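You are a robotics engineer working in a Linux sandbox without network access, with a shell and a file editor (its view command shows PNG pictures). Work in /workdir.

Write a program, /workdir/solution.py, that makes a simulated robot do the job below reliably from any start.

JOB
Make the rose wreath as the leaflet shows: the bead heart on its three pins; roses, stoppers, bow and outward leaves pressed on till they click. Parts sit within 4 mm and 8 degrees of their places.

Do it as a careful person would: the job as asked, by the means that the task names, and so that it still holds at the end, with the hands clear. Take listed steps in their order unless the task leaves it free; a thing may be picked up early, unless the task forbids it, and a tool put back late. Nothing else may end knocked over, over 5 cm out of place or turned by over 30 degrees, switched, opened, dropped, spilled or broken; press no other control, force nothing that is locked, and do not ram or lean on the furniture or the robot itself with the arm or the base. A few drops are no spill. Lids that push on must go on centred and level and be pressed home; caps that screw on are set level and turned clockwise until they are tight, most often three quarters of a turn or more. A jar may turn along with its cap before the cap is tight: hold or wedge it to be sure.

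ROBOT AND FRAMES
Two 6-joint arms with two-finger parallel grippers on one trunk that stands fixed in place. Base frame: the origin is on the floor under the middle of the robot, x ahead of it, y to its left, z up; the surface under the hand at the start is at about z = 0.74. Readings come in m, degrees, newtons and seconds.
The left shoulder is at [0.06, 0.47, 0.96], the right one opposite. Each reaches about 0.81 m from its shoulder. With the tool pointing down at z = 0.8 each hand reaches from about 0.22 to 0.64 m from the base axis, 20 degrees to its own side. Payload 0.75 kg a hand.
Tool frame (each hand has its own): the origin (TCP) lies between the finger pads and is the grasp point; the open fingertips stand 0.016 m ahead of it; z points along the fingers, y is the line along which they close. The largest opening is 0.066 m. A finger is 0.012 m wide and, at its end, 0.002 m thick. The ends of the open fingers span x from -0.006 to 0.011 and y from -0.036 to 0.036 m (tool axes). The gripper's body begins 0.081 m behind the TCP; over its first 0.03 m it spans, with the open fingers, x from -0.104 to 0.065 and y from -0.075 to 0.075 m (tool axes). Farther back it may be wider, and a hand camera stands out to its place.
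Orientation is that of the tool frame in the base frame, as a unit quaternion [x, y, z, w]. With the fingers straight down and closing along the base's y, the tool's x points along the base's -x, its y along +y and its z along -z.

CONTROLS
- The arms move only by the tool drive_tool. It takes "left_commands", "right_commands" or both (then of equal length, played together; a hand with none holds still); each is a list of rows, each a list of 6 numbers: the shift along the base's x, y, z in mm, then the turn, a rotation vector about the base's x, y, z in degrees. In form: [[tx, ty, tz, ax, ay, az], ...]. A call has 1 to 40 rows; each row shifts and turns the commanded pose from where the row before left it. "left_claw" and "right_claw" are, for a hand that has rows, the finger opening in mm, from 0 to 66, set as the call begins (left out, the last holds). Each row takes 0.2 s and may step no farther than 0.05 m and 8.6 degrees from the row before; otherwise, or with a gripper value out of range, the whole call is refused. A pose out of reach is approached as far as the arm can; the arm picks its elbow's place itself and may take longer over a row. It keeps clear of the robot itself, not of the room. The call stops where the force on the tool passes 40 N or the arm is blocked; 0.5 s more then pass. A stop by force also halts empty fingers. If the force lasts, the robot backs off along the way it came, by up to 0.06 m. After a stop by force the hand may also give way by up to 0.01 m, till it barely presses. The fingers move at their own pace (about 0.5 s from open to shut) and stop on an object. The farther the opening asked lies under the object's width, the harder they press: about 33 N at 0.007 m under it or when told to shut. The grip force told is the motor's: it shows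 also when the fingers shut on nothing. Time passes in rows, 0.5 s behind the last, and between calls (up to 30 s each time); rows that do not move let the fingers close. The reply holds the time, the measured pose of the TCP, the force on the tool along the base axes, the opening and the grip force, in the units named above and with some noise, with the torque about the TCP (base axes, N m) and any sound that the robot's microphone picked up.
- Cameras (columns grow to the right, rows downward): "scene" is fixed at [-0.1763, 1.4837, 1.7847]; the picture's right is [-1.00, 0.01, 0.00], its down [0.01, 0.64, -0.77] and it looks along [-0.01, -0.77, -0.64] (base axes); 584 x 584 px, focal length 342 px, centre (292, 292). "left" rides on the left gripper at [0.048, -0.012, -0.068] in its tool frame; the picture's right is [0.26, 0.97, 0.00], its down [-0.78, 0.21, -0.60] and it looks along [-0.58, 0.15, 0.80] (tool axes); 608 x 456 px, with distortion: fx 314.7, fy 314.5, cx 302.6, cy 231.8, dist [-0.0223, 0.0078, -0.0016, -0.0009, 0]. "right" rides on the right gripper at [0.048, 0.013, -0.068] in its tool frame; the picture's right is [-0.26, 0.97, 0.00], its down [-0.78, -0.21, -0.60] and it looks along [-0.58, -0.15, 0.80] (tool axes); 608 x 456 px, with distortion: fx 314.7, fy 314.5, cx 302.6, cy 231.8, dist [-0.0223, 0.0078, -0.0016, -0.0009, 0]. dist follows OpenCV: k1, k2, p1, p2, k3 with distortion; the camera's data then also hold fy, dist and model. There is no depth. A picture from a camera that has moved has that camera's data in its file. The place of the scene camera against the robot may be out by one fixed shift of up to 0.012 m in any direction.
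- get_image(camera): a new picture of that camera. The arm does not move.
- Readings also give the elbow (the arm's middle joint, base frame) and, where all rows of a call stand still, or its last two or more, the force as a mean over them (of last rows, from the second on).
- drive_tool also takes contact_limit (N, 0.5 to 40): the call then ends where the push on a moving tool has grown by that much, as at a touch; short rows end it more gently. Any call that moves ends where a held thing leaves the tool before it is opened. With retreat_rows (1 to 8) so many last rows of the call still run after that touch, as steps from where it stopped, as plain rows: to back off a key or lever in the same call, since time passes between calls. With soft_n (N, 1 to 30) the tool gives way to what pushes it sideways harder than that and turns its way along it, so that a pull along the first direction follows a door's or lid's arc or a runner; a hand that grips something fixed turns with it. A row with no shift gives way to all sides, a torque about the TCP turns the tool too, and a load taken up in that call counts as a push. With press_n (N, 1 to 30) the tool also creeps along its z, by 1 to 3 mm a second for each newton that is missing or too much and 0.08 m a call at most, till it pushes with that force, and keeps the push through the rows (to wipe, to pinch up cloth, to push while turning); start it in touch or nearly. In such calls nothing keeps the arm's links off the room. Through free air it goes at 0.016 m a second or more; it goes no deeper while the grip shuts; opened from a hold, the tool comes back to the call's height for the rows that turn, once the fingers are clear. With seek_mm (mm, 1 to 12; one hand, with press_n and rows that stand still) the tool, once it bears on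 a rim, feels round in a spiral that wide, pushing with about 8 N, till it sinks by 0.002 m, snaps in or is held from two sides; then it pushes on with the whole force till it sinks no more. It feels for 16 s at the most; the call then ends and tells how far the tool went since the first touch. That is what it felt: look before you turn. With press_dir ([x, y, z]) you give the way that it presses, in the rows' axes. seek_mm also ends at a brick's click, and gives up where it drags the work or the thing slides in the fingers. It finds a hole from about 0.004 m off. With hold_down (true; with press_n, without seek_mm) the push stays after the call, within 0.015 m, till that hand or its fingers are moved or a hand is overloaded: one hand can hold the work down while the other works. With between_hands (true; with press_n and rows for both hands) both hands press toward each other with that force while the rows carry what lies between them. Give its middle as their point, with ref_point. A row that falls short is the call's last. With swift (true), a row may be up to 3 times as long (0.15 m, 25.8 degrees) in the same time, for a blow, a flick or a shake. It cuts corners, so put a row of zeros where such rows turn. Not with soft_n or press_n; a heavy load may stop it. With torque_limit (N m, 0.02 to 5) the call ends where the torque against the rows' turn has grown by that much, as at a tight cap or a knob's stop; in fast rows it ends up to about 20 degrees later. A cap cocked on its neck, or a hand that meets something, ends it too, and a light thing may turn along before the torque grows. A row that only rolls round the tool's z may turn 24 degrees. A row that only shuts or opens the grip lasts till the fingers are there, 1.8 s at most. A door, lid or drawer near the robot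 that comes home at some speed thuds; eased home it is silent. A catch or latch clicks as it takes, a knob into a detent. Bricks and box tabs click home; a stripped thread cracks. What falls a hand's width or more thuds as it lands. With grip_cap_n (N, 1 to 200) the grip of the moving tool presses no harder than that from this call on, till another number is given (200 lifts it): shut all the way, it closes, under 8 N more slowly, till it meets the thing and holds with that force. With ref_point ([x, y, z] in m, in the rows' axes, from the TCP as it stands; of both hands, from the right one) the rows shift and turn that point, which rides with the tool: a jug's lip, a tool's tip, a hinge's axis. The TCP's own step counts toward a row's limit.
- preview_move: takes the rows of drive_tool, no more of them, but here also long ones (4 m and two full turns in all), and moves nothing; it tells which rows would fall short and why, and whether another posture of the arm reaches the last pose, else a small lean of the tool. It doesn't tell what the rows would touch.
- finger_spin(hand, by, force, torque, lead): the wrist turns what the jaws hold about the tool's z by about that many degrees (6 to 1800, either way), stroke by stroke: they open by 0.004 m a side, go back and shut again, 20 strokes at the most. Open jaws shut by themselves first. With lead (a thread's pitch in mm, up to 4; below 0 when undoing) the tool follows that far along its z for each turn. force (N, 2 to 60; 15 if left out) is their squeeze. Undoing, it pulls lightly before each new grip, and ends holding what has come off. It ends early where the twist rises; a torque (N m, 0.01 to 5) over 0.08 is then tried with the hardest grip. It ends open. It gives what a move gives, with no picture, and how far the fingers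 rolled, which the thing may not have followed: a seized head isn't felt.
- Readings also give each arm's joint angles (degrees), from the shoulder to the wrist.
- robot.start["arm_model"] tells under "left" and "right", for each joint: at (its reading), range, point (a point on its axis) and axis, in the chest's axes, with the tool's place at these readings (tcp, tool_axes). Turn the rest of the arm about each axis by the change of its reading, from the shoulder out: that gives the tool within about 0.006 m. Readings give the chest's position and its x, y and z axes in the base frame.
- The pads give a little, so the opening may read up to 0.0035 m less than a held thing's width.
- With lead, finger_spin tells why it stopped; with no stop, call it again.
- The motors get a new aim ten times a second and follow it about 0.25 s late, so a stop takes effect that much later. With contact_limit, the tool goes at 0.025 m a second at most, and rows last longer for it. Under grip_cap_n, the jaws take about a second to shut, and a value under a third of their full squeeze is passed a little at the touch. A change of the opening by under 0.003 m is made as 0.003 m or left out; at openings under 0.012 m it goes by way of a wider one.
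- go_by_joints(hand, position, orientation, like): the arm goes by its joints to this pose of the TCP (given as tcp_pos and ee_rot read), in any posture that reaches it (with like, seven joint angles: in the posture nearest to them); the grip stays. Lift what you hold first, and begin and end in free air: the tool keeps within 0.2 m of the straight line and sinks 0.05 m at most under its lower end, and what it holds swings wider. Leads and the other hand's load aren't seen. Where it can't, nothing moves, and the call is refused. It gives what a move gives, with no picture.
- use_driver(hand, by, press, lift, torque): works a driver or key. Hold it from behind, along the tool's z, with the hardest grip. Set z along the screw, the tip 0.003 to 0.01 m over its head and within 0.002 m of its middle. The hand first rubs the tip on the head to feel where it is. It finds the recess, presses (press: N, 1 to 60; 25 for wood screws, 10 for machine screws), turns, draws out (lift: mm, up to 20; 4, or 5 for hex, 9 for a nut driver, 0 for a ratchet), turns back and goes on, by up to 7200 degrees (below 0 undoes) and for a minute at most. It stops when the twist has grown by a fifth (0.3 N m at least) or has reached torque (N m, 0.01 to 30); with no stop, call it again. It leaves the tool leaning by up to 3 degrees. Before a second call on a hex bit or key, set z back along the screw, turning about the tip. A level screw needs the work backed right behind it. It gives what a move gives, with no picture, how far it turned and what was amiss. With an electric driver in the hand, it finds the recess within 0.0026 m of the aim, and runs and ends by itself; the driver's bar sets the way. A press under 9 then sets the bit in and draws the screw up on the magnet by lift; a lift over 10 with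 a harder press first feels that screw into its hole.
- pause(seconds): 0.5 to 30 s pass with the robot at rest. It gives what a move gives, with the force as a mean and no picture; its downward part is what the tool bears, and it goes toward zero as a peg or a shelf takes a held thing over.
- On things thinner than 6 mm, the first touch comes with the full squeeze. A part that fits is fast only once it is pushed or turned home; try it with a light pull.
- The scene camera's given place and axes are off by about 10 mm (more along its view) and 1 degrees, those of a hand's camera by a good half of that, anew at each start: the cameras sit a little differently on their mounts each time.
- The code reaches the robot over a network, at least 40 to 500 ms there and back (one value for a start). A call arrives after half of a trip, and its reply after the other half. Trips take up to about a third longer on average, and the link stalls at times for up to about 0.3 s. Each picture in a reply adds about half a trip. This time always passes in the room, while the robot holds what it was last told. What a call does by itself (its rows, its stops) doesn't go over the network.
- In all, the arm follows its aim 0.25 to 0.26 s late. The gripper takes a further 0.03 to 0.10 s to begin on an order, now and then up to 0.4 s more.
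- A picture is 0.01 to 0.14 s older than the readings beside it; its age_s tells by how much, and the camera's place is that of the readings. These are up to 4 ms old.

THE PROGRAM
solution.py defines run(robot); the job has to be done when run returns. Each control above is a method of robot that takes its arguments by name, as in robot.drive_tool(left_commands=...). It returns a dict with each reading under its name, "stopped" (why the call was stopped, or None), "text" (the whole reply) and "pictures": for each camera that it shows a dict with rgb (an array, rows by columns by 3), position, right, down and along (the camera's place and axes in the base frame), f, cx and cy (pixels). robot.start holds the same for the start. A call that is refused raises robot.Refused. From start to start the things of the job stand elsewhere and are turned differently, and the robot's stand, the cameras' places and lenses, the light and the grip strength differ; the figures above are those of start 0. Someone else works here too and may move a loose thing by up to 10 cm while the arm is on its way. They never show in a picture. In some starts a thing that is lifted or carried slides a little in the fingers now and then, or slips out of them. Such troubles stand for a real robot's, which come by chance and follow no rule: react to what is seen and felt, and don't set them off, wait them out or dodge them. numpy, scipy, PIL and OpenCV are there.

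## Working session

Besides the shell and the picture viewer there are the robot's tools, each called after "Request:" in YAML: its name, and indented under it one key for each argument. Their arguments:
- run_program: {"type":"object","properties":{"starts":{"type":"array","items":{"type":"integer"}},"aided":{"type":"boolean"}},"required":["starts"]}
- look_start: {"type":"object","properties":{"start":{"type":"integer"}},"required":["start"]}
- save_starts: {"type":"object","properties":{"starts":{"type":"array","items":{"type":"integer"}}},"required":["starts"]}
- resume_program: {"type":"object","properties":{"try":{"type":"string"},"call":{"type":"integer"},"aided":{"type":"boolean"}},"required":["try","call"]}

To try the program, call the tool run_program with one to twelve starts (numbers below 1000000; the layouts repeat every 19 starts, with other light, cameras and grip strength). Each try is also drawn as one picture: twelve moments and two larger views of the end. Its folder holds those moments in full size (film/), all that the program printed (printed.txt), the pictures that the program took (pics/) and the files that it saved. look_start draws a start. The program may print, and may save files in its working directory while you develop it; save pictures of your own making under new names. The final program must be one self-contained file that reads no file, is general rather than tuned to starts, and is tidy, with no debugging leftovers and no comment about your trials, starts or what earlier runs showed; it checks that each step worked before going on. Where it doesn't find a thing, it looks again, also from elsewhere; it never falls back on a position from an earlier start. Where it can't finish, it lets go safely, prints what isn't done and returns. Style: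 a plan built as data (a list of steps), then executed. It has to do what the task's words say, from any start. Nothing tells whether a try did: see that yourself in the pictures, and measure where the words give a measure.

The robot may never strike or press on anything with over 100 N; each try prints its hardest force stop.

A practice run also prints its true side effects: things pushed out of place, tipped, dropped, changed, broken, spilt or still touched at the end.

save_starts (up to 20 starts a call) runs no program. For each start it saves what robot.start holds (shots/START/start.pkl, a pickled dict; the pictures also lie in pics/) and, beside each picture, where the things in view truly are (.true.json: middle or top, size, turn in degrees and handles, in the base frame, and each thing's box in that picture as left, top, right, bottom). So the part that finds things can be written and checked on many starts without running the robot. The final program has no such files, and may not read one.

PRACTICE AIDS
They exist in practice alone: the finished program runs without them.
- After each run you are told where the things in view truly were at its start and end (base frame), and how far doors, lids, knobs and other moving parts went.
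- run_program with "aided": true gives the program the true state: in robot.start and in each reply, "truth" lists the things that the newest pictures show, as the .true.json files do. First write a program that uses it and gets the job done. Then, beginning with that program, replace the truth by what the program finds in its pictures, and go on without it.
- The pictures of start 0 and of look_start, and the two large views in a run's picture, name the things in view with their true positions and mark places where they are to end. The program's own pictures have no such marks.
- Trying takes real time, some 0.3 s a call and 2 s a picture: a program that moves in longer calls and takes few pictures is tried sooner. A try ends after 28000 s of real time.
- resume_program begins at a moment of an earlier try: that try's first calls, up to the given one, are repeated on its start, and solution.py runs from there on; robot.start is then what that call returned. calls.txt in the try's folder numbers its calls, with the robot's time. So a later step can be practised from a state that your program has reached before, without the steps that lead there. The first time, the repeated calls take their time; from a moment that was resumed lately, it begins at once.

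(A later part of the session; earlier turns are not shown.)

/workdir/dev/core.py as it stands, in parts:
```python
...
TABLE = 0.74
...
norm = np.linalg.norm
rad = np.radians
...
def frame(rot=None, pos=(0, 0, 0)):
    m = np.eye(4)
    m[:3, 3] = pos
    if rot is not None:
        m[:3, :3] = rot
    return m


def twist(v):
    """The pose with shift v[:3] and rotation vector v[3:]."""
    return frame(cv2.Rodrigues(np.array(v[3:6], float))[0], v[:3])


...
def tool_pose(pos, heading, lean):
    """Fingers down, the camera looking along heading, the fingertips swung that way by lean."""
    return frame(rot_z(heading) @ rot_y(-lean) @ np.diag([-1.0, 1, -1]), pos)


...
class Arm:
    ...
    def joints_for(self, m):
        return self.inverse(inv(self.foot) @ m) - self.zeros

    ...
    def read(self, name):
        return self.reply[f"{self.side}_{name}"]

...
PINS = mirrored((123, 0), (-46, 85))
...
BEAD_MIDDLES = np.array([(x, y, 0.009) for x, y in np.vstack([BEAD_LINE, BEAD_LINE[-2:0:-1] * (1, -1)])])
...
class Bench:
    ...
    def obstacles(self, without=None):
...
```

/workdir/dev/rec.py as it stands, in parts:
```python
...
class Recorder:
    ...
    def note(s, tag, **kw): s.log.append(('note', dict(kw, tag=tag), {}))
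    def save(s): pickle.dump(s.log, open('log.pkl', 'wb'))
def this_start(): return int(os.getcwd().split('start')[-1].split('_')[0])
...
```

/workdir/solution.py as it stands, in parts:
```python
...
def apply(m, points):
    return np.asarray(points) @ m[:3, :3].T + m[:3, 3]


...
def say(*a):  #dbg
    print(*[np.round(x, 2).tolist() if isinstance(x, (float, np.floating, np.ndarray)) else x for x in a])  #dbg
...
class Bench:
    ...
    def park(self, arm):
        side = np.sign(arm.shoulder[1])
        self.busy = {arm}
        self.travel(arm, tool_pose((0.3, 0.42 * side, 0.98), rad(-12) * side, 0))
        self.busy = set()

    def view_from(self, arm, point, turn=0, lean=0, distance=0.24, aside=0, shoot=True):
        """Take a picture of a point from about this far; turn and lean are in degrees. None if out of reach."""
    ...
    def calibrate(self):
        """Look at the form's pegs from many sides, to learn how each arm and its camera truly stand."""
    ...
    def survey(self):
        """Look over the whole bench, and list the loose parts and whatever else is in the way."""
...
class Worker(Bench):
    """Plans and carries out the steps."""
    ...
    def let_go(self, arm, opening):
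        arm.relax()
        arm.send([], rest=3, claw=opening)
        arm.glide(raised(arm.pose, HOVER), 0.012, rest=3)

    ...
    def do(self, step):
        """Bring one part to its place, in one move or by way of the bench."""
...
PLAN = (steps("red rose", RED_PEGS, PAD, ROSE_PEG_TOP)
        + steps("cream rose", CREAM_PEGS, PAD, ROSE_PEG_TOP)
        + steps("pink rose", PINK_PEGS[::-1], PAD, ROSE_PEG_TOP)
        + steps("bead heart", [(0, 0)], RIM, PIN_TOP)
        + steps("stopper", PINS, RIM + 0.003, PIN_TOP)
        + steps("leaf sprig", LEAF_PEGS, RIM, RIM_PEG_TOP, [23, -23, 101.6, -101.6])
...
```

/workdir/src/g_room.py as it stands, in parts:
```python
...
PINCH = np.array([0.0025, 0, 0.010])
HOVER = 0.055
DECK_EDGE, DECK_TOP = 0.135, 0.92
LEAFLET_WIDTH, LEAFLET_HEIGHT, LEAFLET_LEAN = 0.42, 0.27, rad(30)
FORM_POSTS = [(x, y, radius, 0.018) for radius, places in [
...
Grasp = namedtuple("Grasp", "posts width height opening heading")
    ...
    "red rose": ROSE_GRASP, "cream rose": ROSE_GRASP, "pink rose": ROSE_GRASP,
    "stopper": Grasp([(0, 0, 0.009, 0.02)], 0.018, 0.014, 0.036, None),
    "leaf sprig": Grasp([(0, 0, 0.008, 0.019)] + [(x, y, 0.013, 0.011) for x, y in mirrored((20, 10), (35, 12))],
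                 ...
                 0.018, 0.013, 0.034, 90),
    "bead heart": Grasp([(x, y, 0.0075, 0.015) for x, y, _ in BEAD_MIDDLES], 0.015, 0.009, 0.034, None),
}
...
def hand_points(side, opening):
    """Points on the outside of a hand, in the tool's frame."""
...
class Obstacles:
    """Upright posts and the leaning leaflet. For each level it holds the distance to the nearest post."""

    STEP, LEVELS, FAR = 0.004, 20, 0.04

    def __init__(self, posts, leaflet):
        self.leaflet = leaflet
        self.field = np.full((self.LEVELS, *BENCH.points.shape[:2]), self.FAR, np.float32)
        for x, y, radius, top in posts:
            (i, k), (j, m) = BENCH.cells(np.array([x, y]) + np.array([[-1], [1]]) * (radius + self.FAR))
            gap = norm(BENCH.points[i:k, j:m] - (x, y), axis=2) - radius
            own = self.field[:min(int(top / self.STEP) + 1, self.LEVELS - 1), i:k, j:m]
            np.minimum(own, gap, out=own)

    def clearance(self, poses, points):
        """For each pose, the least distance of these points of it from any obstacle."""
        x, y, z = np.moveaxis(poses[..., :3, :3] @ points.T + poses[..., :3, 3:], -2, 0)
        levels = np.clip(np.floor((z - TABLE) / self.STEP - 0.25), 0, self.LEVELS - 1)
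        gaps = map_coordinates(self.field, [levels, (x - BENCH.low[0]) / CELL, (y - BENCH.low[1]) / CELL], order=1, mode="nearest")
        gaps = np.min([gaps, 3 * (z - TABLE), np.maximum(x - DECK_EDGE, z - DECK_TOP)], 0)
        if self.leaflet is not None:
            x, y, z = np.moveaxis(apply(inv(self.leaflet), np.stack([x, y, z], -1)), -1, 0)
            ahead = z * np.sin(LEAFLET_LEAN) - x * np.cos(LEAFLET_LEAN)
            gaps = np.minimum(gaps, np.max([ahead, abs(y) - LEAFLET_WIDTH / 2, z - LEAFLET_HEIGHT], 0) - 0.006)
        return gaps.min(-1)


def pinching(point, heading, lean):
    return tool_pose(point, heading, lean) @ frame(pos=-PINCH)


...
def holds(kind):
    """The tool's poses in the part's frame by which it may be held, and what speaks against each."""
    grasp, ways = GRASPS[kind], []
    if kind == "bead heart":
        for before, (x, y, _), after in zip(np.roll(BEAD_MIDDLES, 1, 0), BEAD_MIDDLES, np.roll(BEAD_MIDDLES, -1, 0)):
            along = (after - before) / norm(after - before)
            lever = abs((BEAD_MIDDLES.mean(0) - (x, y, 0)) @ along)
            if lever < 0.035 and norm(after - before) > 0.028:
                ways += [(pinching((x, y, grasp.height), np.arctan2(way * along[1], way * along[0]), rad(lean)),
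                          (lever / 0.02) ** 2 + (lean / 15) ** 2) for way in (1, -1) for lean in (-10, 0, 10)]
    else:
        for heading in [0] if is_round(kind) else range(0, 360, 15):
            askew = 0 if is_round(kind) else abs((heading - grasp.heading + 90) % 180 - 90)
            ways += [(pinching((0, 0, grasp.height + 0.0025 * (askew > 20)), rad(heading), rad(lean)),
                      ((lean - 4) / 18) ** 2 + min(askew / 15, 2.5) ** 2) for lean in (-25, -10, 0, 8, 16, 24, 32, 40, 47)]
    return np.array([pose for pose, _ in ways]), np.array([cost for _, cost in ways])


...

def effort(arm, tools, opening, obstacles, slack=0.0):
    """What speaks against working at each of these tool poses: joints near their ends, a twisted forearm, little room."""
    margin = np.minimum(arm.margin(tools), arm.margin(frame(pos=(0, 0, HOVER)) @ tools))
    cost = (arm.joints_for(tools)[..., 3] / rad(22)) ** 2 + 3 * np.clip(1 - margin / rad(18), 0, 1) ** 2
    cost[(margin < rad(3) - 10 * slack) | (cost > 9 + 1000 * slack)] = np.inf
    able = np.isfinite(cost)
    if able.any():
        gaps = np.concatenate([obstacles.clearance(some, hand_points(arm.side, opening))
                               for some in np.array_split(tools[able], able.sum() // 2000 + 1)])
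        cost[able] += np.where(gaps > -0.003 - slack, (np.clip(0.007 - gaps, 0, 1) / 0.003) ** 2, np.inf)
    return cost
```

```bash
cd /workdir; cat src/j_job.py src/p_plan.py
```

```text
# ---------------------------------------------------------------- handling the parts

Step = namedtuple("Step", "kind slot peg")
Move = namedtuple("Move", "cost arm part tool spot")
RELAY_COST = 5.0
SPARE_OPENING = 0.006
IN_FINGERS = np.array([0.0015, 0.0009, 0.0015, 0.024, 0.06, 0.024])
EYELETS = np.array([(x, y, 0) for x, y in PINS])


class Held:
    """A part in a hand. Grip is the part's pose in the tool's frame."""

    def __init__(self, arm, part, view, pieces):
        self.arm, self.part, self.first_view, self.pieces = arm, part, view, pieces
        self.grip = self.first_grip = inv(view.tool) @ part.pose
        self.width = arm.read("grip_width")

    @property
    def pose(self):
        return self.arm.pose @ self.grip

    def feel(self):
        if self.arm.read("grip_width") < 0.6 * self.width:
            raise Trouble(f"the {self.part.kind} slipped out of the fingers")

    def check(self, view):
        """Take up any slide of the part in the fingers from a view."""
        self.feel()
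        pivot = frame(pos=PINCH)
        if self.part.look.pieces is ROSE:
            result = follow_texture(self.first_view, self.pieces, self.first_grip, view, IN_FINGERS, pivot)
            grip = result.pose
        else:
            sights = [Sight(view, self.pieces, self.part.look.mix)]
            same = fit(sights, view.tool @ self.grip, IN_FINGERS / 10, (3, 3), view.tool @ pivot)
            result = fit(sights, view.tool @ self.grip, IN_FINGERS, pivot=view.tool @ pivot)
            say("   same", same.quality, result.quality)  #dbg
            result = result if result.quality > same.quality + 0.08 else same
            grip = inv(view.tool) @ result.pose
        say("   held", (grip - self.first_grip)[:3, 3] * 1e3, np.degrees(turn_between(self.first_grip, grip)), "q", result.quality, "w", self.arm.read("grip_width") * 1e3)  #dbg
        if result.quality > 0.25:
            self.grip = grip

    def cover(self, view):
        return cv2.dilate(view.cover(self.pieces, self.pose), disc(9))


class Search:
    """The odds of where a peg truly is, against where it was seen."""

    OFFSETS = np.stack(np.meshgrid(*[np.arange(-12, 13) * 0.0005] * 2, [0.0], indexing="ij"), -1)[:, :, 0]

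    def __init__(self):
        far = norm(self.OFFSETS, axis=2)
        self.odds = np.exp(-0.5 * (far / 0.001) ** 2) + 0.03 * np.exp(-0.5 * (far / 0.0025) ** 2)

    def aim(self):
        return self.OFFSETS.reshape(-1, 3)[blur(self.odds, 2).argmax()]

    def missed(self, offset):
        self.odds *= 1 - 0.85 * np.exp(-(norm(self.OFFSETS[..., :2] - offset[:2], axis=2) / 0.0014) ** 4)


class Worker(Bench):
    """Plans and carries out the steps."""

    # -- planning

    def efforts(self, arm, kind, poses, opening, obstacles, count):
        """For each pose of a part and each hold: the least effort, and the tool's pose for it."""
        ways, costs = holds(kind)
        tools = np.array(poses)[:, None, None] @ turns(count if is_round(kind) else 1)[:, None] @ ways
        cost = effort(arm, tools, opening, obstacles) + costs / 2
        return cost.min(1), np.take_along_axis(tools, cost.argmin(1)[:, None, :, None, None], 1)[:, 0]

    def choose(self, step):
        """The best next move toward a step: a part straight to its place, or to a spot for a new grasp."""
        kind, grasp = step.kind, GRASPS[step.kind]
        loose = [part for part in self.parts if part.kind == kind and part.slot is None]
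        moves, picks = [], {}
        for part in loose:
            obstacles = self.obstacles(part)
            for arm in self.arms:
                pick, tools = self.efforts(arm, kind, [part.pose], grasp.opening, obstacles, 36)
                place = self.efforts(arm, kind, [self.form @ step.slot], grasp.width + SPARE_OPENING, obstacles, 48)[0]
                picks[part, arm] = pick[0], tools[0], place[0]
                best = (pick + place).argmin()
                moves.append(Move((pick + place).min(), arm, part, tools[0, best], None))
        if moves and min(move.cost for move in moves) > RELAY_COST + 1 and kind != "bead heart":
            moves += self.relays(kind, picks)
        move = min(moves, key=lambda move: move.cost, default=None)
        if move is None or not np.isfinite(move.cost):
            raise Trouble(f"no {kind} is in sight and in reach")
        return move

    def free_spots(self, kind, obstacles):
        """Poses on the bare mat, clear of all else, at which a part of this kind may be put down."""
        cells = BENCH.points[::8, ::8][cv2.erode(cv2.dilate(self.bare, disc(41)), disc(77))[::8, ::8] > 0]
        cells = cells[np.argsort(np.max([norm(cells - arm.shoulder[:2], axis=1) for arm in self.arms], 0))]
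        poses = np.array([level(x, y, TABLE, 0) for x, y in cells])[:, None] @ turns(1 if is_round(kind) else 8)
        rims = np.vstack([circle(radius, 0.006, 12) + (x, y, 0) for x, y, radius, _ in GRASPS[kind].posts])
        middles = np.array([(x, y, 0.006) for x, y, _, _ in GRASPS[kind].posts])
        free = obstacles.clearance(poses, np.vstack([rims, middles])) > 0.012
        return poses[free][:100 if is_round(kind) else 240]

    def relays(self, kind, picks):
        grasp, obstacles, moves = GRASPS[kind], self.obstacles(), []
        spots = self.free_spots(kind, obstacles)
        if not len(spots):
            return moves
        there = {arm: self.efforts(arm, kind, spots, grasp.opening, obstacles, 18)[0] for arm in self.arms}
        onward = np.min([(there[arm] + place).min(1) for (_, arm), (_, _, place) in picks.items()], 0)
        for (part, arm), (pick, tools, _) in picks.items():
            costs = pick + there[arm] + onward[:, None]
            i, best = np.unravel_index(costs.argmin(), costs.shape)
            moves.append(Move(RELAY_COST + 0.7 * costs[i, best], arm, part, tools[best], spots[i]))
        return moves

    def best_pose(self, held, pose, opening):
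        """The pose itself, or for a round part that turn of it which suits the hand best."""
        poses = pose @ turns(72 if is_round(held.part.kind) else 1)
        costs = effort(held.arm, poses @ inv(held.grip), opening, self.obstacles(held.part), slack=0.003)
        if not np.isfinite(costs.min()):
            raise Trouble(f"the {held.part.kind} can't be put there as it is held")
        return poses[costs.argmin()]

    # -- picking up and putting down

    def inspect(self, view, part):
        """Measure a loose part's pose from a near view; it may have been moved a little."""
        look = part.look
        sights = [Sight(view, look.pieces, look.mix)]
        near = [] if look.pieces is BEADS else self.candidates([view], part.kind, Area.around(part.pose[:3, 3], 0.06), 0.45)
        for pose in [other.pose for other in near if self.is_new(other, part)][:2] + [part.pose]:
            result = fit_turned(sights, pose) if look.pieces is ROSE else fit(sights, pose)
            say("   inspect", (result.pose - part.pose)[:2, 3] * 1e3, result.quality, result.seen)  #dbg
            if result.quality > 0.6 and result.seen > 0.1:
                part.pose = result.pose if look.pieces is not STOPPER else frame(pos=result.pose[:3, 3])
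                return
        self.doubts.append(part)
        raise Trouble(f"the {part.kind} is no longer where it was")

    def pick(self, arm, part, tool):
        grasp, planned = part.grasp, part.pose
        self.travel(arm, raised(tool, HOVER), rest=3, claw=grasp.opening)
        note("hover", kind=part.kind, pose=part.pose)  #dbg
        self.inspect(arm.look(), part)
        if norm((part.pose - planned)[:2, 3]) > 0.012:
            return None
        tool = shifted(tool, (part.pose - planned)[:3, 3]) if is_round(part.kind) else part.pose @ inv(planned) @ tool
        arm.glide(raised(tool, 0.016), 0.012)
        for trust in (1, 0.6, 0.6, 0.6):
            arm.nudge(tool, PINCH, trust=trust)
            miss = apply(arm.pose, PINCH) - apply(tool, PINCH)
            if norm(miss) < 0.0018:
                break
        say("   at", miss * 1e3, trust)  #dbg
        if norm(miss) > 0.005:
            raise Trouble(f"the fingers did not get down to the {part.kind}")
        arm.send([], rest=5, claw=0)
        note("shut", kind=part.kind, pose=part.pose)  #dbg
        view, width = arm.look(), arm.read("grip_width")
        if not 0.5 * grasp.width < width < grasp.width + 0.003:
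            raise Trouble(f"the fingers did not close on the {part.kind}")
        across = view.tool[:3, 1] * (1, 1, 0)
        centred = shifted(part.pose, across * (across @ (apply(view.tool, PINCH) - apply(tool, PINCH))))
        pieces = part.look.pieces
        if pieces is not BEADS:
            pieces = squashed(pieces, across @ centred[:3, :3], min((width + 0.0008) / grasp.width, 1))
        sights, spread = [Sight(view, pieces, part.look.mix)], np.array([0.002, 0.002, 0.0003, 0.005, 0.005, 0.06])
        result = fit(sights, centred, spread)
        if part.look.pieces is ROSE and result.quality < 0.72:
            result = max(result, fit_turned(sights, centred, spread), key=lambda result: result.quality)
        say("   shut", (result.pose - centred)[:3, 3] * 1e3, np.degrees(turn_between(centred, result.pose)), result.quality, "w", width * 1e3, "g", arm.read("grasp_force"), "grip", (inv(view.tool) @ result.pose)[:3, 3] * 1e3)  #dbg
        part.pose = result.pose if result.quality > 0.4 else centred
        return Held(arm, part, view, pieces)

    def let_go(self, arm, opening):
        arm.relax()
        arm.send([], rest=3, claw=opening)
        arm.glide(raised(arm.pose, HOVER), 0.012, rest=3)

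    def carry(self, held, pose):
        hang = (held.arm.pose - held.pose)[2, 3] + 0.03 * (held.pieces is BEADS)
        self.travel(held.arm, pose @ inv(held.grip), hang=max(hang - 0.005, 0.02), rest=3)
        note("carried", kind=held.part.kind, grip=held.grip)  #dbg
        view = held.arm.look()
        held.check(view)
        return view

    def set_down(self, held, spot):
        arm, part = held.arm, held.part
        spot = self.best_pose(held, spot, part.grasp.opening)
        self.carry(held, raised(spot, 0.03))
        arm.glide(raised(spot, 0.012) @ inv(held.grip), 0.01)
        for trust in (1, 0, 0):
            arm.nudge(raised(spot, -0.002) @ inv(held.grip), held.grip[:3, 3], rest=3, trust=trust)
            if (held.pose - spot)[2, 3] < 0.0015:
                break
        say("   set", (held.pose - spot)[:3, 3] * 1e3)  #dbg
        part.pose = level(*held.pose[:2, 3], TABLE, yaw_of(held.pose))
        self.let_go(arm, part.grasp.opening)

    # -- pressing on

    def press_on(self, held, step):
        arm, part, search = held.arm, held.part, Search()
        opening = part.grasp.width + SPARE_OPENING
        for _ in range(4):
            slot = inv(self.form) @ self.best_pose(held, self.form @ step.slot, opening)
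            views = []
            for height in (0.11, 0.034):
                views.append(self.carry(held, raised(self.form @ slot, step.peg + height)))
                views[-1].hide(held.cover(views[-1]))
            self.locate_form(views, slot, part)
            if self.thread(held, self.form @ slot, step.peg, search) and self.press(held, self.form @ slot):
                part.slot = slot
                self.let_go(arm, opening)
                note("left", kind=part.kind, slot=slot)  #dbg
                if AFTER: self.locate_form([arm.look()], slot)  #dbg
                return
            arm.relax()
        raise Trouble(f"the {part.kind} did not go on its peg")

    def thread(self, held, seat, peg, search):
        """Dab a part on the peg till its socket takes it. Peg is the height of the peg's top over the seat."""
        arm, mouth = held.arm, held.grip[:3, 3]
        tool = seat @ inv(held.grip)
        arm.sounds = ""
        arm.glide(raised(tool, peg + 0.016), 0.008)
        for dab in range(6):
            aim = shifted(tool, search.aim())
            arm.nudge(raised(aim, peg + 0.006), mouth, trust=0 if dab else 1)
            show("near", held, seat)  #dbg
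            arm.nudge(raised(aim, peg - 0.008), mouth, rest=3, trust=0.5)
            show("in", held, seat)  #dbg
            if (held.pose - seat)[2, 3] > peg - 0.005:
                arm.send([arm.sent + arm.load(mouth, 2.5)], rest=3)
                show("more", held, seat)  #dbg
            held.feel()
            miss = (held.pose - seat)[:3, 3]
            if miss[2] < peg - 0.005:
                return True
            search.missed(miss)
        return False

    def press(self, held, seat):
        """Push a threaded part down, harder and harder, till it clicks."""
        arm, mouth = held.arm, held.grip[:3, 3]
        drops = np.linspace(0, (held.pose - seat)[2, 3], 5)[1:]
        arm.follow([arm.steer(raised(arm.pose, -drop), mouth) for drop in drops], trust=0)
        show("down", held, seat)  #dbg
        base = arm.sent
        for force in range(4, 36, 4):
            if "snap" in arm.sounds or arm.send(np.linspace(arm.sent, base + arm.load(mouth, force), 3)[1:], rest=3):
                break
            show(f"press {force}", held, seat)  #dbg
        return "snap" in arm.sounds

    # -- the bead heart

    def watch(self, held, helper):
        """Measure both the carried heart and the form in a picture of the other hand."""
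        held.feel()
        note("watch", grip=held.grip, tool=held.arm.pose, form=self.form)  #dbg
        view = helper.look()
        view.hide(cv2.dilate(view.cover(hand_shape(held.arm.side, 0.015), held.arm.pose), disc(9)))
        spread = np.array([0.003, 0.003, 0.003, 0.04, 0.04, 0.03])
        result = fit([Sight(view, BEADS, (0, 0.5, 0.5))], held.pose, spread, (12, 8, 5, 3, 3), held.arm.pose @ frame(pos=PINCH))
        grip = inv(held.arm.pose) @ result.pose
        say("   watch", (grip - held.first_grip)[:3, 3] * 1e3, np.degrees(turn_between(held.first_grip, grip)), "q", result.quality, result.seen)  #dbg
        if result.quality > 0.4:
            held.grip = grip
        view.hide(held.cover(view))
        self.locate_form([view], np.eye(4), held.part)

    def lay_heart(self, held, step):
        arm, middle = held.arm, EYELETS.mean(0)
        helper, = set(self.arms) - {arm}

        def misses():
            return apply(held.pose, EYELETS) - apply(self.form @ step.slot, EYELETS)

        def lower(height, trust):
            arm.nudge(raised(self.form @ step.slot, height) @ inv(held.grip), apply(held.grip, middle), rest=3, trust=trust)
            say("     lower", height * 1e3, misses() * 1e3, arm.reply.get(arm.side + "_mean force"))  #dbg

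        self.carry(held, raised(self.form @ step.slot, 0.07))
        self.busy.clear()
        self.view_from(helper, apply(self.form, (0.01, 0.03, 0.03)), lean=8, distance=0.29, shoot=False)
        self.busy.add(arm)
        self.watch(held, helper)
        for _ in range(8):
            arm.glide(raised(self.form @ step.slot, 0.05) @ inv(held.grip), 0.008)
            lower(step.peg + 0.012, 1)
            self.watch(held, helper)
            for _ in range(4):
                lower(step.peg + 0.006, 0.6)
                if norm(misses()[:, :2], axis=1).max() < 0.002:
                    break
            lower(step.peg - 0.009, 0.5)
            self.watch(held, helper)
            say("     seen", misses() * 1e3)  #dbg
            if norm(misses()[:, :2], axis=1).max() < 0.004 and misses()[:, 2].max() < step.peg - 0.003:
                lower(-0.001, 0)
                self.watch(held, helper)
                say("     seen", misses() * 1e3)  #dbg
                held.part.slot = step.slot
                self.let_go(arm, held.part.grasp.width + SPARE_OPENING)
                note("left", kind=held.part.kind, slot=step.slot)  #dbg
                if AFTER: helper.look()  #dbg
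                return
            arm.relax()
        raise Trouble("the bead heart did not go on its pins")

    # -- a whole step

    def do(self, step):
        """Bring one part to its place, in one move or by way of the bench."""
        for _ in range(6):
            move = self.choose(step)
            say(step.kind, step.slot[:2, 3] * 1e3, move.arm.side, "from", move.part.pose[:2, 3] * 1e3, "cost", move.cost, "lean", np.degrees(np.arccos(-move.tool[2, 2])), "via", None if move.spot is None else move.spot[:2, 3] * 1e3, "call", self.robot.n)  #dbg
            try:
                held = self.pick(move.arm, move.part, move.tool)
            except Trouble as trouble:
                say("TROUBLE", str(trouble))  #dbg
                self.let_go(move.arm, move.part.grasp.opening)
                self.survey()
                continue
            if held is None:
                continue
            if move.spot is None:
                return self.lay_heart(held, step) if step.kind == "bead heart" else self.press_on(held, step)
            self.set_down(held, move.spot)
        raise Trouble(f"the {step.kind} could not be brought to its place")


AFTER = True  #dbg
def show(tag, held, seat):  #dbg
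    arm = held.arm; say("    ", tag, (held.pose - seat)[:3, 3] * 1e3, "rot", np.degrees(turn_between(seat, held.pose)).round(1), "F", np.round(arm.reply.get(arm.side + "_mean force"), 1), arm.sounds)  #dbg
# ---------------------------------------------------------------- the plan

def steps(kind, places, seat, top, yaws=None):
    return [Step(kind, level(x, y, seat, rad(yaw)), top - seat) for (x, y), yaw in zip(places, yaws or [0] * len(places))]


PLAN = (steps("red rose", RED_PEGS, PAD, ROSE_PEG_TOP)
        + steps("cream rose", CREAM_PEGS, PAD, ROSE_PEG_TOP)
        + steps("pink rose", PINK_PEGS[::-1], PAD, ROSE_PEG_TOP)
        + steps("bead heart", [(0, 0)], RIM, PIN_TOP)
        + steps("stopper", PINS, RIM + 0.003, PIN_TOP)
        + steps("leaf sprig", LEAF_PEGS, RIM, RIM_PEG_TOP, [23, -23, 101.6, -101.6])
        + steps("bow", [BOW_PEG], RIM, RIM_PEG_TOP))
```

```bash
cd /workdir; cat dev/rec.py dev/lg.py dev/simplan.py dev/an33.py dev/an34.py dev/e7.py dev/build.py
```

```text
import pickle, time, os
np.set_printoptions(precision=4, suppress=True, linewidth=200)
class Recorder:
    def __init__(s, robot):
        s._r = robot; s.start = robot.start; s.Refused = robot.Refused; s.log = [('start', {}, robot.start)]; s.n = 0; s.truth = None
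    def __getattr__(s, name):
        f = getattr(s._r, name)
        def g(**kw):
            r = f(**kw); s.n += 1
            r2 = dict(r); r2.pop('text', None); r2['n'] = s.n
            if r.get('pictures'):
                r2['pictures'] = {c: dict(p, rgb=None) for c, p in r['pictures'].items()}
                s.truth = r.get('truth')
            else: r2.pop('truth', None)
            s.log.append((name, kw, r2)); return r
        return g
    def note(s, tag, **kw): s.log.append(('note', dict(kw, tag=tag), {}))
    def save(s): pickle.dump(s.log, open('log.pkl', 'wb'))
def this_start(): return int(os.getcwd().split('start')[-1].split('_')[0])
def run(robot):
    import sys, traceback
    robot = Recorder(robot); NOTES.append(robot.note); out = sys.stdout; sys.stdout = open('out.txt', 'w', buffering=1); t0 = time.time()
    try: go(robot)
    except BaseException:
        traceback.print_exc(file=sys.stdout); print(traceback.format_exc()[-200:], file=out)
    finally:
        print('END cpu', time.process_time(), 'wall', time.time() - t0, 'calls', robot.n)
        sys.stdout.close(); sys.stdout = out; robot.save()
import sys,pickle,glob,os
sys.path.insert(0,'/workdir/dev');sys.path.insert(0,'/workdir/tools')
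from core import *
from sheet import sheet
np.set_printoptions(precision=4,suppress=True,linewidth=200)
class Fake:
    def __init__(s,start): s.start=start
def load(run):
    path=glob.glob(f'/workdir/runs/{run}*/log.pkl')[0] if not os.path.exists(f'/workdir/runs/{run}/log.pkl') else f'/workdir/runs/{run}/log.pkl'
    log=pickle.load(open(path,'rb'))
    files=sorted([f for f in glob.glob(os.path.dirname(path)+'/pics/*.png') if int(os.path.basename(f).split('_')[0])>0],key=lambda f:int(os.path.basename(f).split('_')[0]))
    for f,r in zip(files,[r for n,kw,r in log if n=='get_image']): r['file']=f
    r=Fake(log[0][2]);arms={h:Arm(r,h) for h in HANDS}
    return log,arms
def pic(reply):
    c,p=next(iter(reply['pictures'].items()));p=dict(p)
    if p['rgb'] is None: p['rgb']=np.array(Image.open(reply['file']).convert('RGB'))
    if p['rgb'].ndim<3: p['rgb']=cv2.imdecode(p['rgb'],1)
    return c,p
def gam(rgb,g=0.7):
    x=rgb.astype(np.float32);x=x/np.percentile(x,99.5)
    return (255*np.clip(x,0,1)**g).astype(np.uint8)
from PIL import Image,ImageDraw
def plot(series,title='',size=(330,220),equal=False):
    """series: list of (x,y,colour or list of colours,line)"""
    im=Image.new('RGB',size,'white');d=ImageDraw.Draw(im)
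    X=np.concatenate([np.ravel(s[0]) for s in series]);Y=np.concatenate([np.ravel(s[1]) for s in series])
    x0,x1,y0,y1=X.min(),X.max()+1e-9,Y.min(),Y.max()+1e-9
    if equal:
        s=max((x1-x0)/(size[0]-50),(y1-y0)/(size[1]-35));x1=x0+s*(size[0]-50);y1=y0+s*(size[1]-35)
    f=lambda x,y:(40+(x-x0)/(x1-x0)*(size[0]-50),size[1]-18-(y-y0)/(y1-y0)*(size[1]-35))
    def ticks(a,b):
        st=10**np.floor(np.log10((b-a)/2.5));st*=max([k for k in(1,2,5) if (b-a)/(st*k)>=2.5]);return np.arange(np.ceil(a/st),np.floor(b/st)+1)*st
    for t in ticks(x0,x1): d.line([f(t,y0),f(t,y1)],fill=(220,220,220));d.text((f(t,y0)[0]-8,size[1]-14),f'{t:.4g}',fill='black')
    for t in ticks(y0,y1): d.line([f(x0,t),f(x1,t)],fill=(220,220,220) if abs(t)>1e-12 else (120,120,120));d.text((1,f(x0,t)[1]-5),f'{t:.4g}',fill='black')
    for s in series:
        P=[f(x,y) for x,y in zip(s[0],s[1])]
        if len(s)>3 and s[3]: d.line(P,fill=s[2])
        for i,(x,y) in enumerate(P): d.ellipse([x-1.5,y-1.5,x+1.5,y+1.5],fill=s[2] if isinstance(s[2],(str,tuple)) else s[2][i])
    d.text((45,1),title,fill='black');return np.array(im)
def grid(ims,cols,out='/workdir/view/a.png',scale=1,labels=None): sheet(ims,out,cols,scale,labels=labels or ['']*len(ims))
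def views_of(run,tags=None):
    """yields (note, View) with the run's calibration"""
    log,arms=load(run);out=[];form=None
    for n,kw,r in log:
        if n=='note' and kw['tag']=='calib':
            for a,e in zip(arms.values(),kw['errors']): a.set_errors(e)
            form=kw['form']
    note={}
    for n,kw,r in log:
        if n in('drive_tool','pause','go_by_joints'):
            for a in arms.values(): a.reply=r
        elif n=='note' and kw['tag'] not in('aim','calib'): note=kw
        elif n=='get_image':
            if tags is None or note.get('tag') in tags:
                c,p=pic(r)
                if c in arms: v=View(arms[c],p);v.truth=r.get('truth');v.n=r.get('n');v.note=note;out.append(v)
            note={}
    return out,arms,form
def draw(v,pts,col=(0,255,0),im=None,s=2,g=0.7,r=1):
    if im is None: im=cv2.resize(gam(v.rgb,g),None,fx=s,fy=s,interpolation=cv2.INTER_CUBIC)
    for u in v.project(pts).reshape(-1,2): cv2.circle(im,tuple(int(x) for x in np.clip((u+0.5)*s-0.5,-1e4,1e4)*16),r*16,col,-1,cv2.LINE_AA,4)
    return im
def truth_conv(form,truth):
    c=np.array([t for t in truth if 'form' in t['name']][0]['centre'])
    return lambda t:level(*apply(form,[t['centre'][0]-c[0]+0.012,t['centre'][1]-c[1],0]),rad(t['yaw'])+yaw_of(form))
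def ortho(v,M,z,half=0.04,n=200):
    g=(np.arange(n)+0.5)/n*2*half-half;X,Y=np.meshgrid(g,-g)
    return sample(v.rgb,v.project(apply(M,np.stack([X,Y,X*0+z],-1))))
def closeups(run,name):
    V,arms,form=views_of(run,('close','survey'));conv=truth_conv(form,sum([v.truth for v in V],[]));out=[]
    for v in V:
        if v.note['tag']=='close' and name in v.note['name']:
            c=[t for t in v.truth if t['name']==v.note['name'].replace('_part','')]
            if c:
                t=min(c,key=lambda t:norm(conv(t)[:3,3]-v.note['p']));v.part=conv(t);v.t=t;v.run=run;out.append(v)
    return out
def overlay(v,pieces,pose,im=None,col=(0,0,255),s=1.5):
    if im is None: im=cv2.resize(gam(v.rgb,0.7),None,fx=s,fy=s,interpolation=cv2.INTER_CUBIC)
    for u in Sight(v,pieces,(1,0,0)).outline(pose)[1]: cv2.circle(im,tuple(int(x) for x in ((u+0.5)*s-0.5)*16),12,col,-1,cv2.LINE_AA,4)
    return im
def crop(im,v,p,half,s=1.5):
    c=np.clip((v.project(p)*s).astype(int),-200,1100)+600;h=int(half*s);return np.pad(im,((600,900),(600,900),(0,0)))[c[1]-h:c[1]+h,c[0]-h:c[0]+h]
from lg import *
import time
for run in sys.argv[1:]:
    if os.path.exists(f'/tmp/w{run}.pkl'): b=pickle.load(open(f'/tmp/w{run}.pkl','rb'));b.parts=[Part(p.kind,p.pose) for p in b.parts]
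    else:
        V,arms,form=views_of(run,("survey",));V=V[:8];b=Worker(Fake(load(run)[0][0][2]));b.form=form
        for kind,count in STOCK.items():
            for part in b.ranked(V,kind):
                if sum(o.kind==kind for o in b.parts)<count and b.is_new(part): b.parts.append(part)
        b.map_clutter(V);pickle.dump(b,open(f'/tmp/w{run}.pkl','wb'))
    for n,step in enumerate(PLAN):
        for k in range(3):
            try: m=b.choose(step)
            except Trouble as t: print(t,end=' | ');break
            if n>=11 or m.spot is not None: print(f"{step.kind[:4]}{(step.slot[:2,3]*1e3).round()}{m.arm.side[0]} c{m.cost:.1f} l{np.degrees(np.arccos(-m.tool[2,2])):.0f}",'' if m.spot is None else f"via{(m.spot[:2,3]*1e3).round()}",end=' | ')
            if n==11: print(apply(inv(m.part.pose)@m.tool,PINCH)*1e3,np.degrees(yaw_of(m.tool@np.diag([-1,1,-1,1]))))
            if m.spot is None: m.part.slot=step.slot;break
            m.part.pose=m.spot
    print('\n')
from lg import *
for run in['010_start3','010_start2']:
    b=pickle.load(open(f'/tmp/w{run}.pkl','rb'));b.parts=[Part(p.kind,p.pose) for p in b.parts]
    print(run,b.form[:2,3],b.leaflet[:2,3])
    for n,step in enumerate(PLAN):
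        loose=[p for p in b.parts if p.kind==step.kind and p.slot is None];g=GRASPS[step.kind]
        if n in(11,12,14,16,19):
            print(step.kind,step.slot[:2,3]*1e3)
            for arm in b.arms:
                pl=b.efforts(arm,step.kind,[b.form@step.slot],g.width+SPARE_OPENING,b.obstacles(loose[0]),48)[0][0]
                print('  place',arm.side,pl.round(1) if len(pl)<20 else np.sort(pl)[:5].round(1))
                for p in loose if n!=14 else []:
                    pk=b.efforts(arm,step.kind,[p.pose],g.opening,b.obstacles(p),36)[0][0]
                    if np.isfinite(pk.min()): print('     pick',(p.pose[:2,3]*1e3).round(),pk.round(1) if len(pk)<20 else np.sort(pk)[:5].round(1))
                    elif arm.side=='left': print('     none',(p.pose[:2,3]*1e3).round())
        loose[0].slot=step.slot
from lg import *
def why(b,arm,kind,pose,opening,obs,n=6,count=36):
    ways,costs=holds(kind);T=(pose@turns(count if is_round(kind) else 1)[:,None]@ways).reshape(-1,4,4);C=np.tile(costs,len(T)//len(costs))
    m=np.degrees(np.minimum(arm.margin(T),arm.margin(frame(pos=(0,0,HOVER))@T)));P=hand_points(arm.side,opening);g=obs.clearance(T,P)*1e3;q=np.degrees(arm.joints_for(T))
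    ok=np.flatnonzero(m>0);ok=ok[np.argsort(-g[ok]+abs(q[ok,3])/15)][:n]
    for i in ok:
        each=np.array([obs.clearance(T[i],p[None]) for p in P]);k=each.argmin()
        print(f'   {arm.side} gap {g[i]:.1f} margin {m[i]:.0f} hold {C[i]:.1f} q',q[i].round(),'lean',np.degrees(np.arccos(-T[i][2,2])).round(),'pt',(P[k]*1e3).round(),'at',(apply(inv(b.form),apply(T[i],P[k]))*1e3).round())
if __name__=='__main__':
  for run in['010_start3','010_start2']:
    b=pickle.load(open(f'/tmp/w{run}.pkl','rb'));b.parts=[Part(p.kind,p.pose) for p in b.parts]
    for n,step in enumerate(PLAN):
        loose=[p for p in b.parts if p.kind==step.kind and p.slot is None];g=GRASPS[step.kind]
        if (n==16 and run[-1]=='3'):
            for arm in b.arms: why(b,arm,step.kind,b.form@step.slot,g.width+SPARE_OPENING,b.obstacles(loose[0]))
        if n==12 and run[-1]=='2':
            p=max(loose,key=lambda p:p.pose[0,3]);print(p.pose[:2,3]);why(b,b.arms[0],p.kind,p.pose,g.opening,b.obstacles(p))
            f=b.obstacles(p).field;im=np.dstack([np.clip(f[k]*6000+128,0,255) for k in(1,6,11)]).astype(np.uint8)[::-1,::-1]
        loose[0].slot=step.slot
  V,arms,form=views_of('010_start2',('survey',))
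  grid([im,gam(V[4].rgb)],2)
def go(robot):
    w=Worker(robot);w.calibrate();w.survey();S=this_start()
    todo={2:PLAN[:11],3:PLAN[15:]+PLAN[12:15]}[S]
    for step in todo:
        if step.kind=='stopper': step=Step(step.kind,raised(step.slot,-0.003),step.peg+0.003)
        try: w.do(step)
        except Trouble as t:
            say('TROUBLE',str(t))
            for a in w.busy: w.let_go(a,0.066)
            w.survey()
import sys,glob
parts=sorted(glob.glob('/workdir/src/[a-y]_*.py'))
src=''.join(open(p).read() for p in parts)
open('/workdir/dev/core.py','w').write(src)
extra=''.join(open(p).read() for p in sys.argv[1:])
open('/workdir/solution.py','w').write(src+extra)
```

View /workdir/start0/pics/000_scene.png

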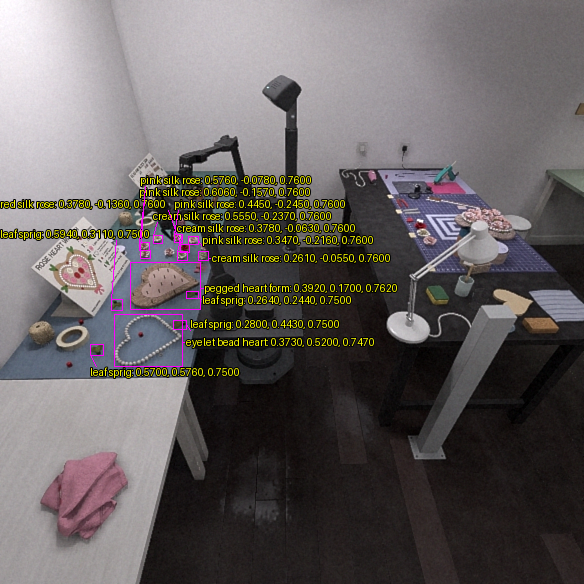

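```bash
cd /workdir; ls view tools shots; cat dev/gen.py | head -60
```

```text
shots:
0
1
10
11
12
13
14
15
16
17
18
2
3
4
5
6
7
8
9

tools:
sheet.py

view:
a.png
b.png
from lg import *
import textwrap
def txt(pieces,d=1):
    out=[]
    for p in pieces:
        out.append(', '.join(' '.join(f'{c:.{d}f}'.rstrip('0').rstrip('.') if '.' in f'{c:.{d}f}' else f'{c:.0f}' for c in q) for q in np.asarray(p)*1e3))
    return '\n'.join(textwrap.fill(o+';',116,initial_indent='    ',subsequent_indent='    ') for o in out)
if __name__=='__main__':
    pieces,_=pickle.load(open('rose1.pkl','rb'));print(txt([p[:-1]-[-0.00033,-0.00094,0] for p in pieces]))
    pieces,_=pickle.load(open('leaf1.pkl','rb'));print(txt([p@rot_z(rad(1.2)).T for p in pieces[1:]]))
    pieces,_=pickle.load(open('beads1.pkl','rb'));print(txt([np.array([p.mean(0)[:2] for p in pieces[:27]])+[0.0,0]-[0.0006,0]]))
    pieces=pickle.load(open('form1.pkl','rb'));print(txt([pieces[0][:17,:2]]))
```

```bash
cd /workdir; python3 - <<'E'
import re
p='src/g_room.py';s=open(p).read()
s=s.replace('''"stopper": Grasp([(0, 0, 0.009, 0.02)], 0.018, 0.014, 0.036, None),''','''"stopper": Grasp([(0, 0, 0.009, 0.02)], 0.018, 0.014, 0.033, None),''')
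s=s.replace('''    "bead heart": Grasp([(x, y, 0.0075, 0.015) for x, y, _ in BEAD_MIDDLES], 0.015, 0.009, 0.034, None),''',
'''    "bead heart": Grasp([(x, y, *size) for x, y, _ in BEAD_MIDDLES for size in ((0.0072, 0.011), (0.005, 0.015))]
                        + [(x, y, 0.0077, 0.003) for x, y in PINS], 0.015, 0.0105, 0.03, None),''')
s=s.replace("STEP, LEVELS, FAR = 0.004, 20, 0.04","STEP, LEVELS, FAR = 0.002, 36, 0.03")
s=s.replace("levels = np.clip(np.floor((z - TABLE) / self.STEP - 0.25), 0, self.LEVELS - 1)","levels = np.clip(np.floor((z - TABLE) / self.STEP), 0, self.LEVELS - 1)")
s=s.replace('''def pinching(point, heading, lean):
    return tool_pose(point, heading, lean) @ frame(pos=-PINCH)
''','''def pinching(point, heading, lean, roll=0.0):
    return tool_pose(point, heading, lean) @ twist((0, 0, 0, roll, 0, 0)) @ frame(pos=-PINCH)
''')
s=s.replace('''            if lever < 0.035 and norm(after - before) > 0.028:
                ways += [(pinching((x, y, grasp.height), np.arctan2(way * along[1], way * along[0]), rad(lean)),
                          (lever / 0.02) ** 2 + (lean / 15) ** 2) for way in (1, -1) for lean in (-10, 0, 10)]''',
'''            if lever < 0.045 and norm(after - before) > 0.028:
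                ways += [(pinching((x, y, grasp.height), np.arctan2(way * along[1], way * along[0]), rad(lean), rad(roll)),
                          (lever / 0.03) ** 2 + (lean / 15) ** 2 + (roll / 10) ** 2)
                         for way in (1, -1) for lean in (-10, 0, 10) for roll in (-14, -7, 0, 7, 14)]''')
s=s.replace("for lean in (-25, -10, 0, 8, 16, 24, 32, 40, 47)]","for lean in LEANS]")
s=s.replace("HOVER = 0.055\n","HOVER = 0.055\nLEANS = (-25, -10, 0, 8, 16, 22, 27, 32, 37, 42, 48)\n")
i=s.index("def effort(");s=s[:i]+'''def effort(arm, tools, opening, obstacles):
    """What speaks against working at each of these tool poses: joints near their ends, a twisted forearm, little room."""
    margin = np.minimum(arm.margin(tools), arm.margin(frame(pos=(0, 0, HOVER)) @ tools))
    cost = (arm.joints_for(tools)[..., 3] / rad(22)) ** 2 + 3 * np.clip(1 - margin / rad(18), 0, 1) ** 2
    cost += 10 * np.clip(1 - margin / rad(4), 0, 1) ** 2
    cost[(margin < 0) | (cost > 16)] = np.inf
    able = np.isfinite(cost)
    if able.any():
        gaps = np.concatenate([obstacles.clearance(some, hand_points(arm.side, opening))
                               for some in np.array_split(tools[able], able.sum() // 2000 + 1)])
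        cost[able] += np.where(gaps > -0.007, (np.clip(0.007 - gaps, 0, 1) / 0.003) ** 2, np.inf)
    return cost


'''
open(p,'w').write(s)
p='src/j_job.py';s=open(p).read()
s=s.replace(", slack=0.003)",")")
open(p,'w').write(s)
E
python3 dev/build.py; cd dev; time python3 simplan.py 010_start2 010_start3; python3 an34.py
```

```text
pink[78. 91.]r c6.0 l0 via[324. -92.] | bead[0. 0.]l c5.9 l7  | [ 40.9 128.5  10.5] 17.74676122903184
stop[123.   0.]l c3.6 l8  | stop[-46.  85.]l c0.1 l0  | stop[-46. -85.]l c16.1 l25 via[ 308. -124.] | stop[-46. -85.]r c0.1 l0  | leaf[141.  98.]l c0.0 l0  | leaf[141. -98.]l c3.2 l22  | leaf[ 39. 150.]l c0.0 l0  | leaf[  39. -150.]l c5.3 l8 via[228. -12.] | leaf[  39. -150.]r c0.0 l0  | bow[-126.    0.]r c6.4 l0  | 

crea[82. 36.]r c5.1 l0 via[228. -76.] | pink[27. 80.]r c5.1 l0 via[228. -76.] | pink[78. 91.]r c6.2 l22 via[244. 132.] | bead[0. 0.]l c5.9 l7  | [ 40.9 128.5  10.5] 14.730402228095688
stop[123.   0.]l c3.5 l16  | stop[-46.  85.]l c0.4 l8  | stop[-46. -85.]l c4.6 l16  | leaf[141.  98.]l c0.1 l0  | leaf[141. -98.]l c7.6 l27  | leaf[ 39. 150.]l c0.0 l0  | leaf[  39. -150.]l c5.9 l0 via[244.  20.] | leaf[  39. -150.]r c0.0 l0  | bow[-126.    0.]l c6.3 l0  | 

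   left gap 6.8 margin 2 hold 1.6 q [-50.  68.  33.  15.  56. -33.] lean 27.0 pt [11. 12.  5.] at [137. -83.  36.]
   left gap 4.2 margin 6 hold 2.6 q [-48.  64.  40.   6.  50. -13.] lean 27.0 pt [ 11. -12.   5.] at [ 126. -101.   36.]
   left gap 1.7 margin 7 hold 2.4 q [-51.  63.  44.  21.  46. -39.] lean 32.0 pt [ 18. -15. -33.] at [101. -97.  63.]
   left gap 0.5 margin 6 hold 5.6 q [-45.  64.  40.  -4.  49.   9.] lean 27.0 pt [ 11. -18.   5.] at [ 120. -101.   39.]
   left gap -0.1 margin 1 hold 2.6 q [-50.  69.  31.  13.  59. 148.] lean 25.0 pt [-20.  15. -33.] at [100. -97.  65.]
   left gap -0.8 margin 2 hold 6.6 q [ -45.   65.   38.   -4.   52. -171.] lean 25.0 pt [-7. 18.  5.] at [ 120. -100.   38.]
   right gap 3.4 margin 2 hold 2.6 q [ 51.  68.  33. -25.  66.  65.] lean 27.0 pt [11. 12.  5.] at [133. -85.  36.]
   right gap -0.1 margin 4 hold 6.7 q [ 43.  66.  33.   3.  65. -11.] lean 16.0 pt [ 9. 16. 11.] at [125. -93.  34.]
   right gap 1.0 margin 0 hold 7.9 q [ 37.  70.  28.  25.  70. -67.] lean 27.0 pt [-3. 14. 17.] at [126. -92.  34.]
   right gap -0.7 margin 4 hold 6.7 q [44. 66. 33. -2. 65.  7.] lean 16.0 pt [ 9. 16. 11.] at [126. -89.  34.]
   right gap -0.7 margin 3 hold 8.8 q [  45.   56.   57.   -4.   43. -170.] lean 25.0 pt [ -5. -16.  11.] at [126. -89.  33.]
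   right gap -0.8 margin 11 hold 7.2 q [45. 59. 49. -3. 51.  9.] lean 22.0 pt [ 9. 16. 11.] at [127. -89.  34.]
[0.72  0.336]
   left gap -2.9 margin 5 hold 2.6 q [ -10.   65.   42.   -6.   48. -167.] lean 25.0 pt [-16. -33. -22.] at [360. 299.  35.]
   left gap -4.7 margin 8 hold 4.5 q [-12.  57.  66.   5.  15.  -6.] lean 42.0 pt [ 18.  37. -33.] at [343. 302.  35.]
   left gap -4.2 margin 11 hold 3.4 q [-10.  59.  60. -15.  26.  21.] lean 37.0 pt [ -1.  37. -33.] at [368. 301.  50.]
   left gap -4.4 margin 3 hold 2.6 q [  -9.   67.   39.  -11.   51. -153.] lean 25.0 pt [-20. -37. -33.] at [363. 309.  44.]
   left gap -5.8 margin 9 hold 2.4 q [-12.  61.  53.   2.  34.  -3.] lean 32.0 pt [-25. -44. -50.] at [360. 216.  79.]
   left gap -5.0 margin 0 hold 2.6 q [  -7.   70.   33.  -16.   57. -141.] lean 25.0 pt [-20. -37. -33.] at [372. 310.  44.]
real	0m20.975s
user	0m18.995s
sys	0m1.147s
```

```bash
cd /workdir; cat > dev/e8.py <<'E'
def go(robot):
    w=Worker(robot);w.calibrate();w.survey();S=this_start()
    for step in PLAN:
        try: w.do(step)
        except Trouble as t:
            say('TROUBLE',str(t))
            for a in list(w.busy): w.let_go(a,0.066)
            w.survey()
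        robot.save()
    for arm in w.arms:
        for turn,lean in((0,0),(0,25)):
            note('final',form=w.form,slots=[(p.kind,p.slot) for p in w.parts]);w.view_from(arm,apply(w.form,(0.01,0,0.03)),turn,lean,0.3)
    for a in list(w.busy): w.park(a)
E
python3 dev/build.py dev/rec.py dev/e8.py; python3 -c "import ast;ast.parse(open('solution.py').read())"
```

```text
(no output)
```

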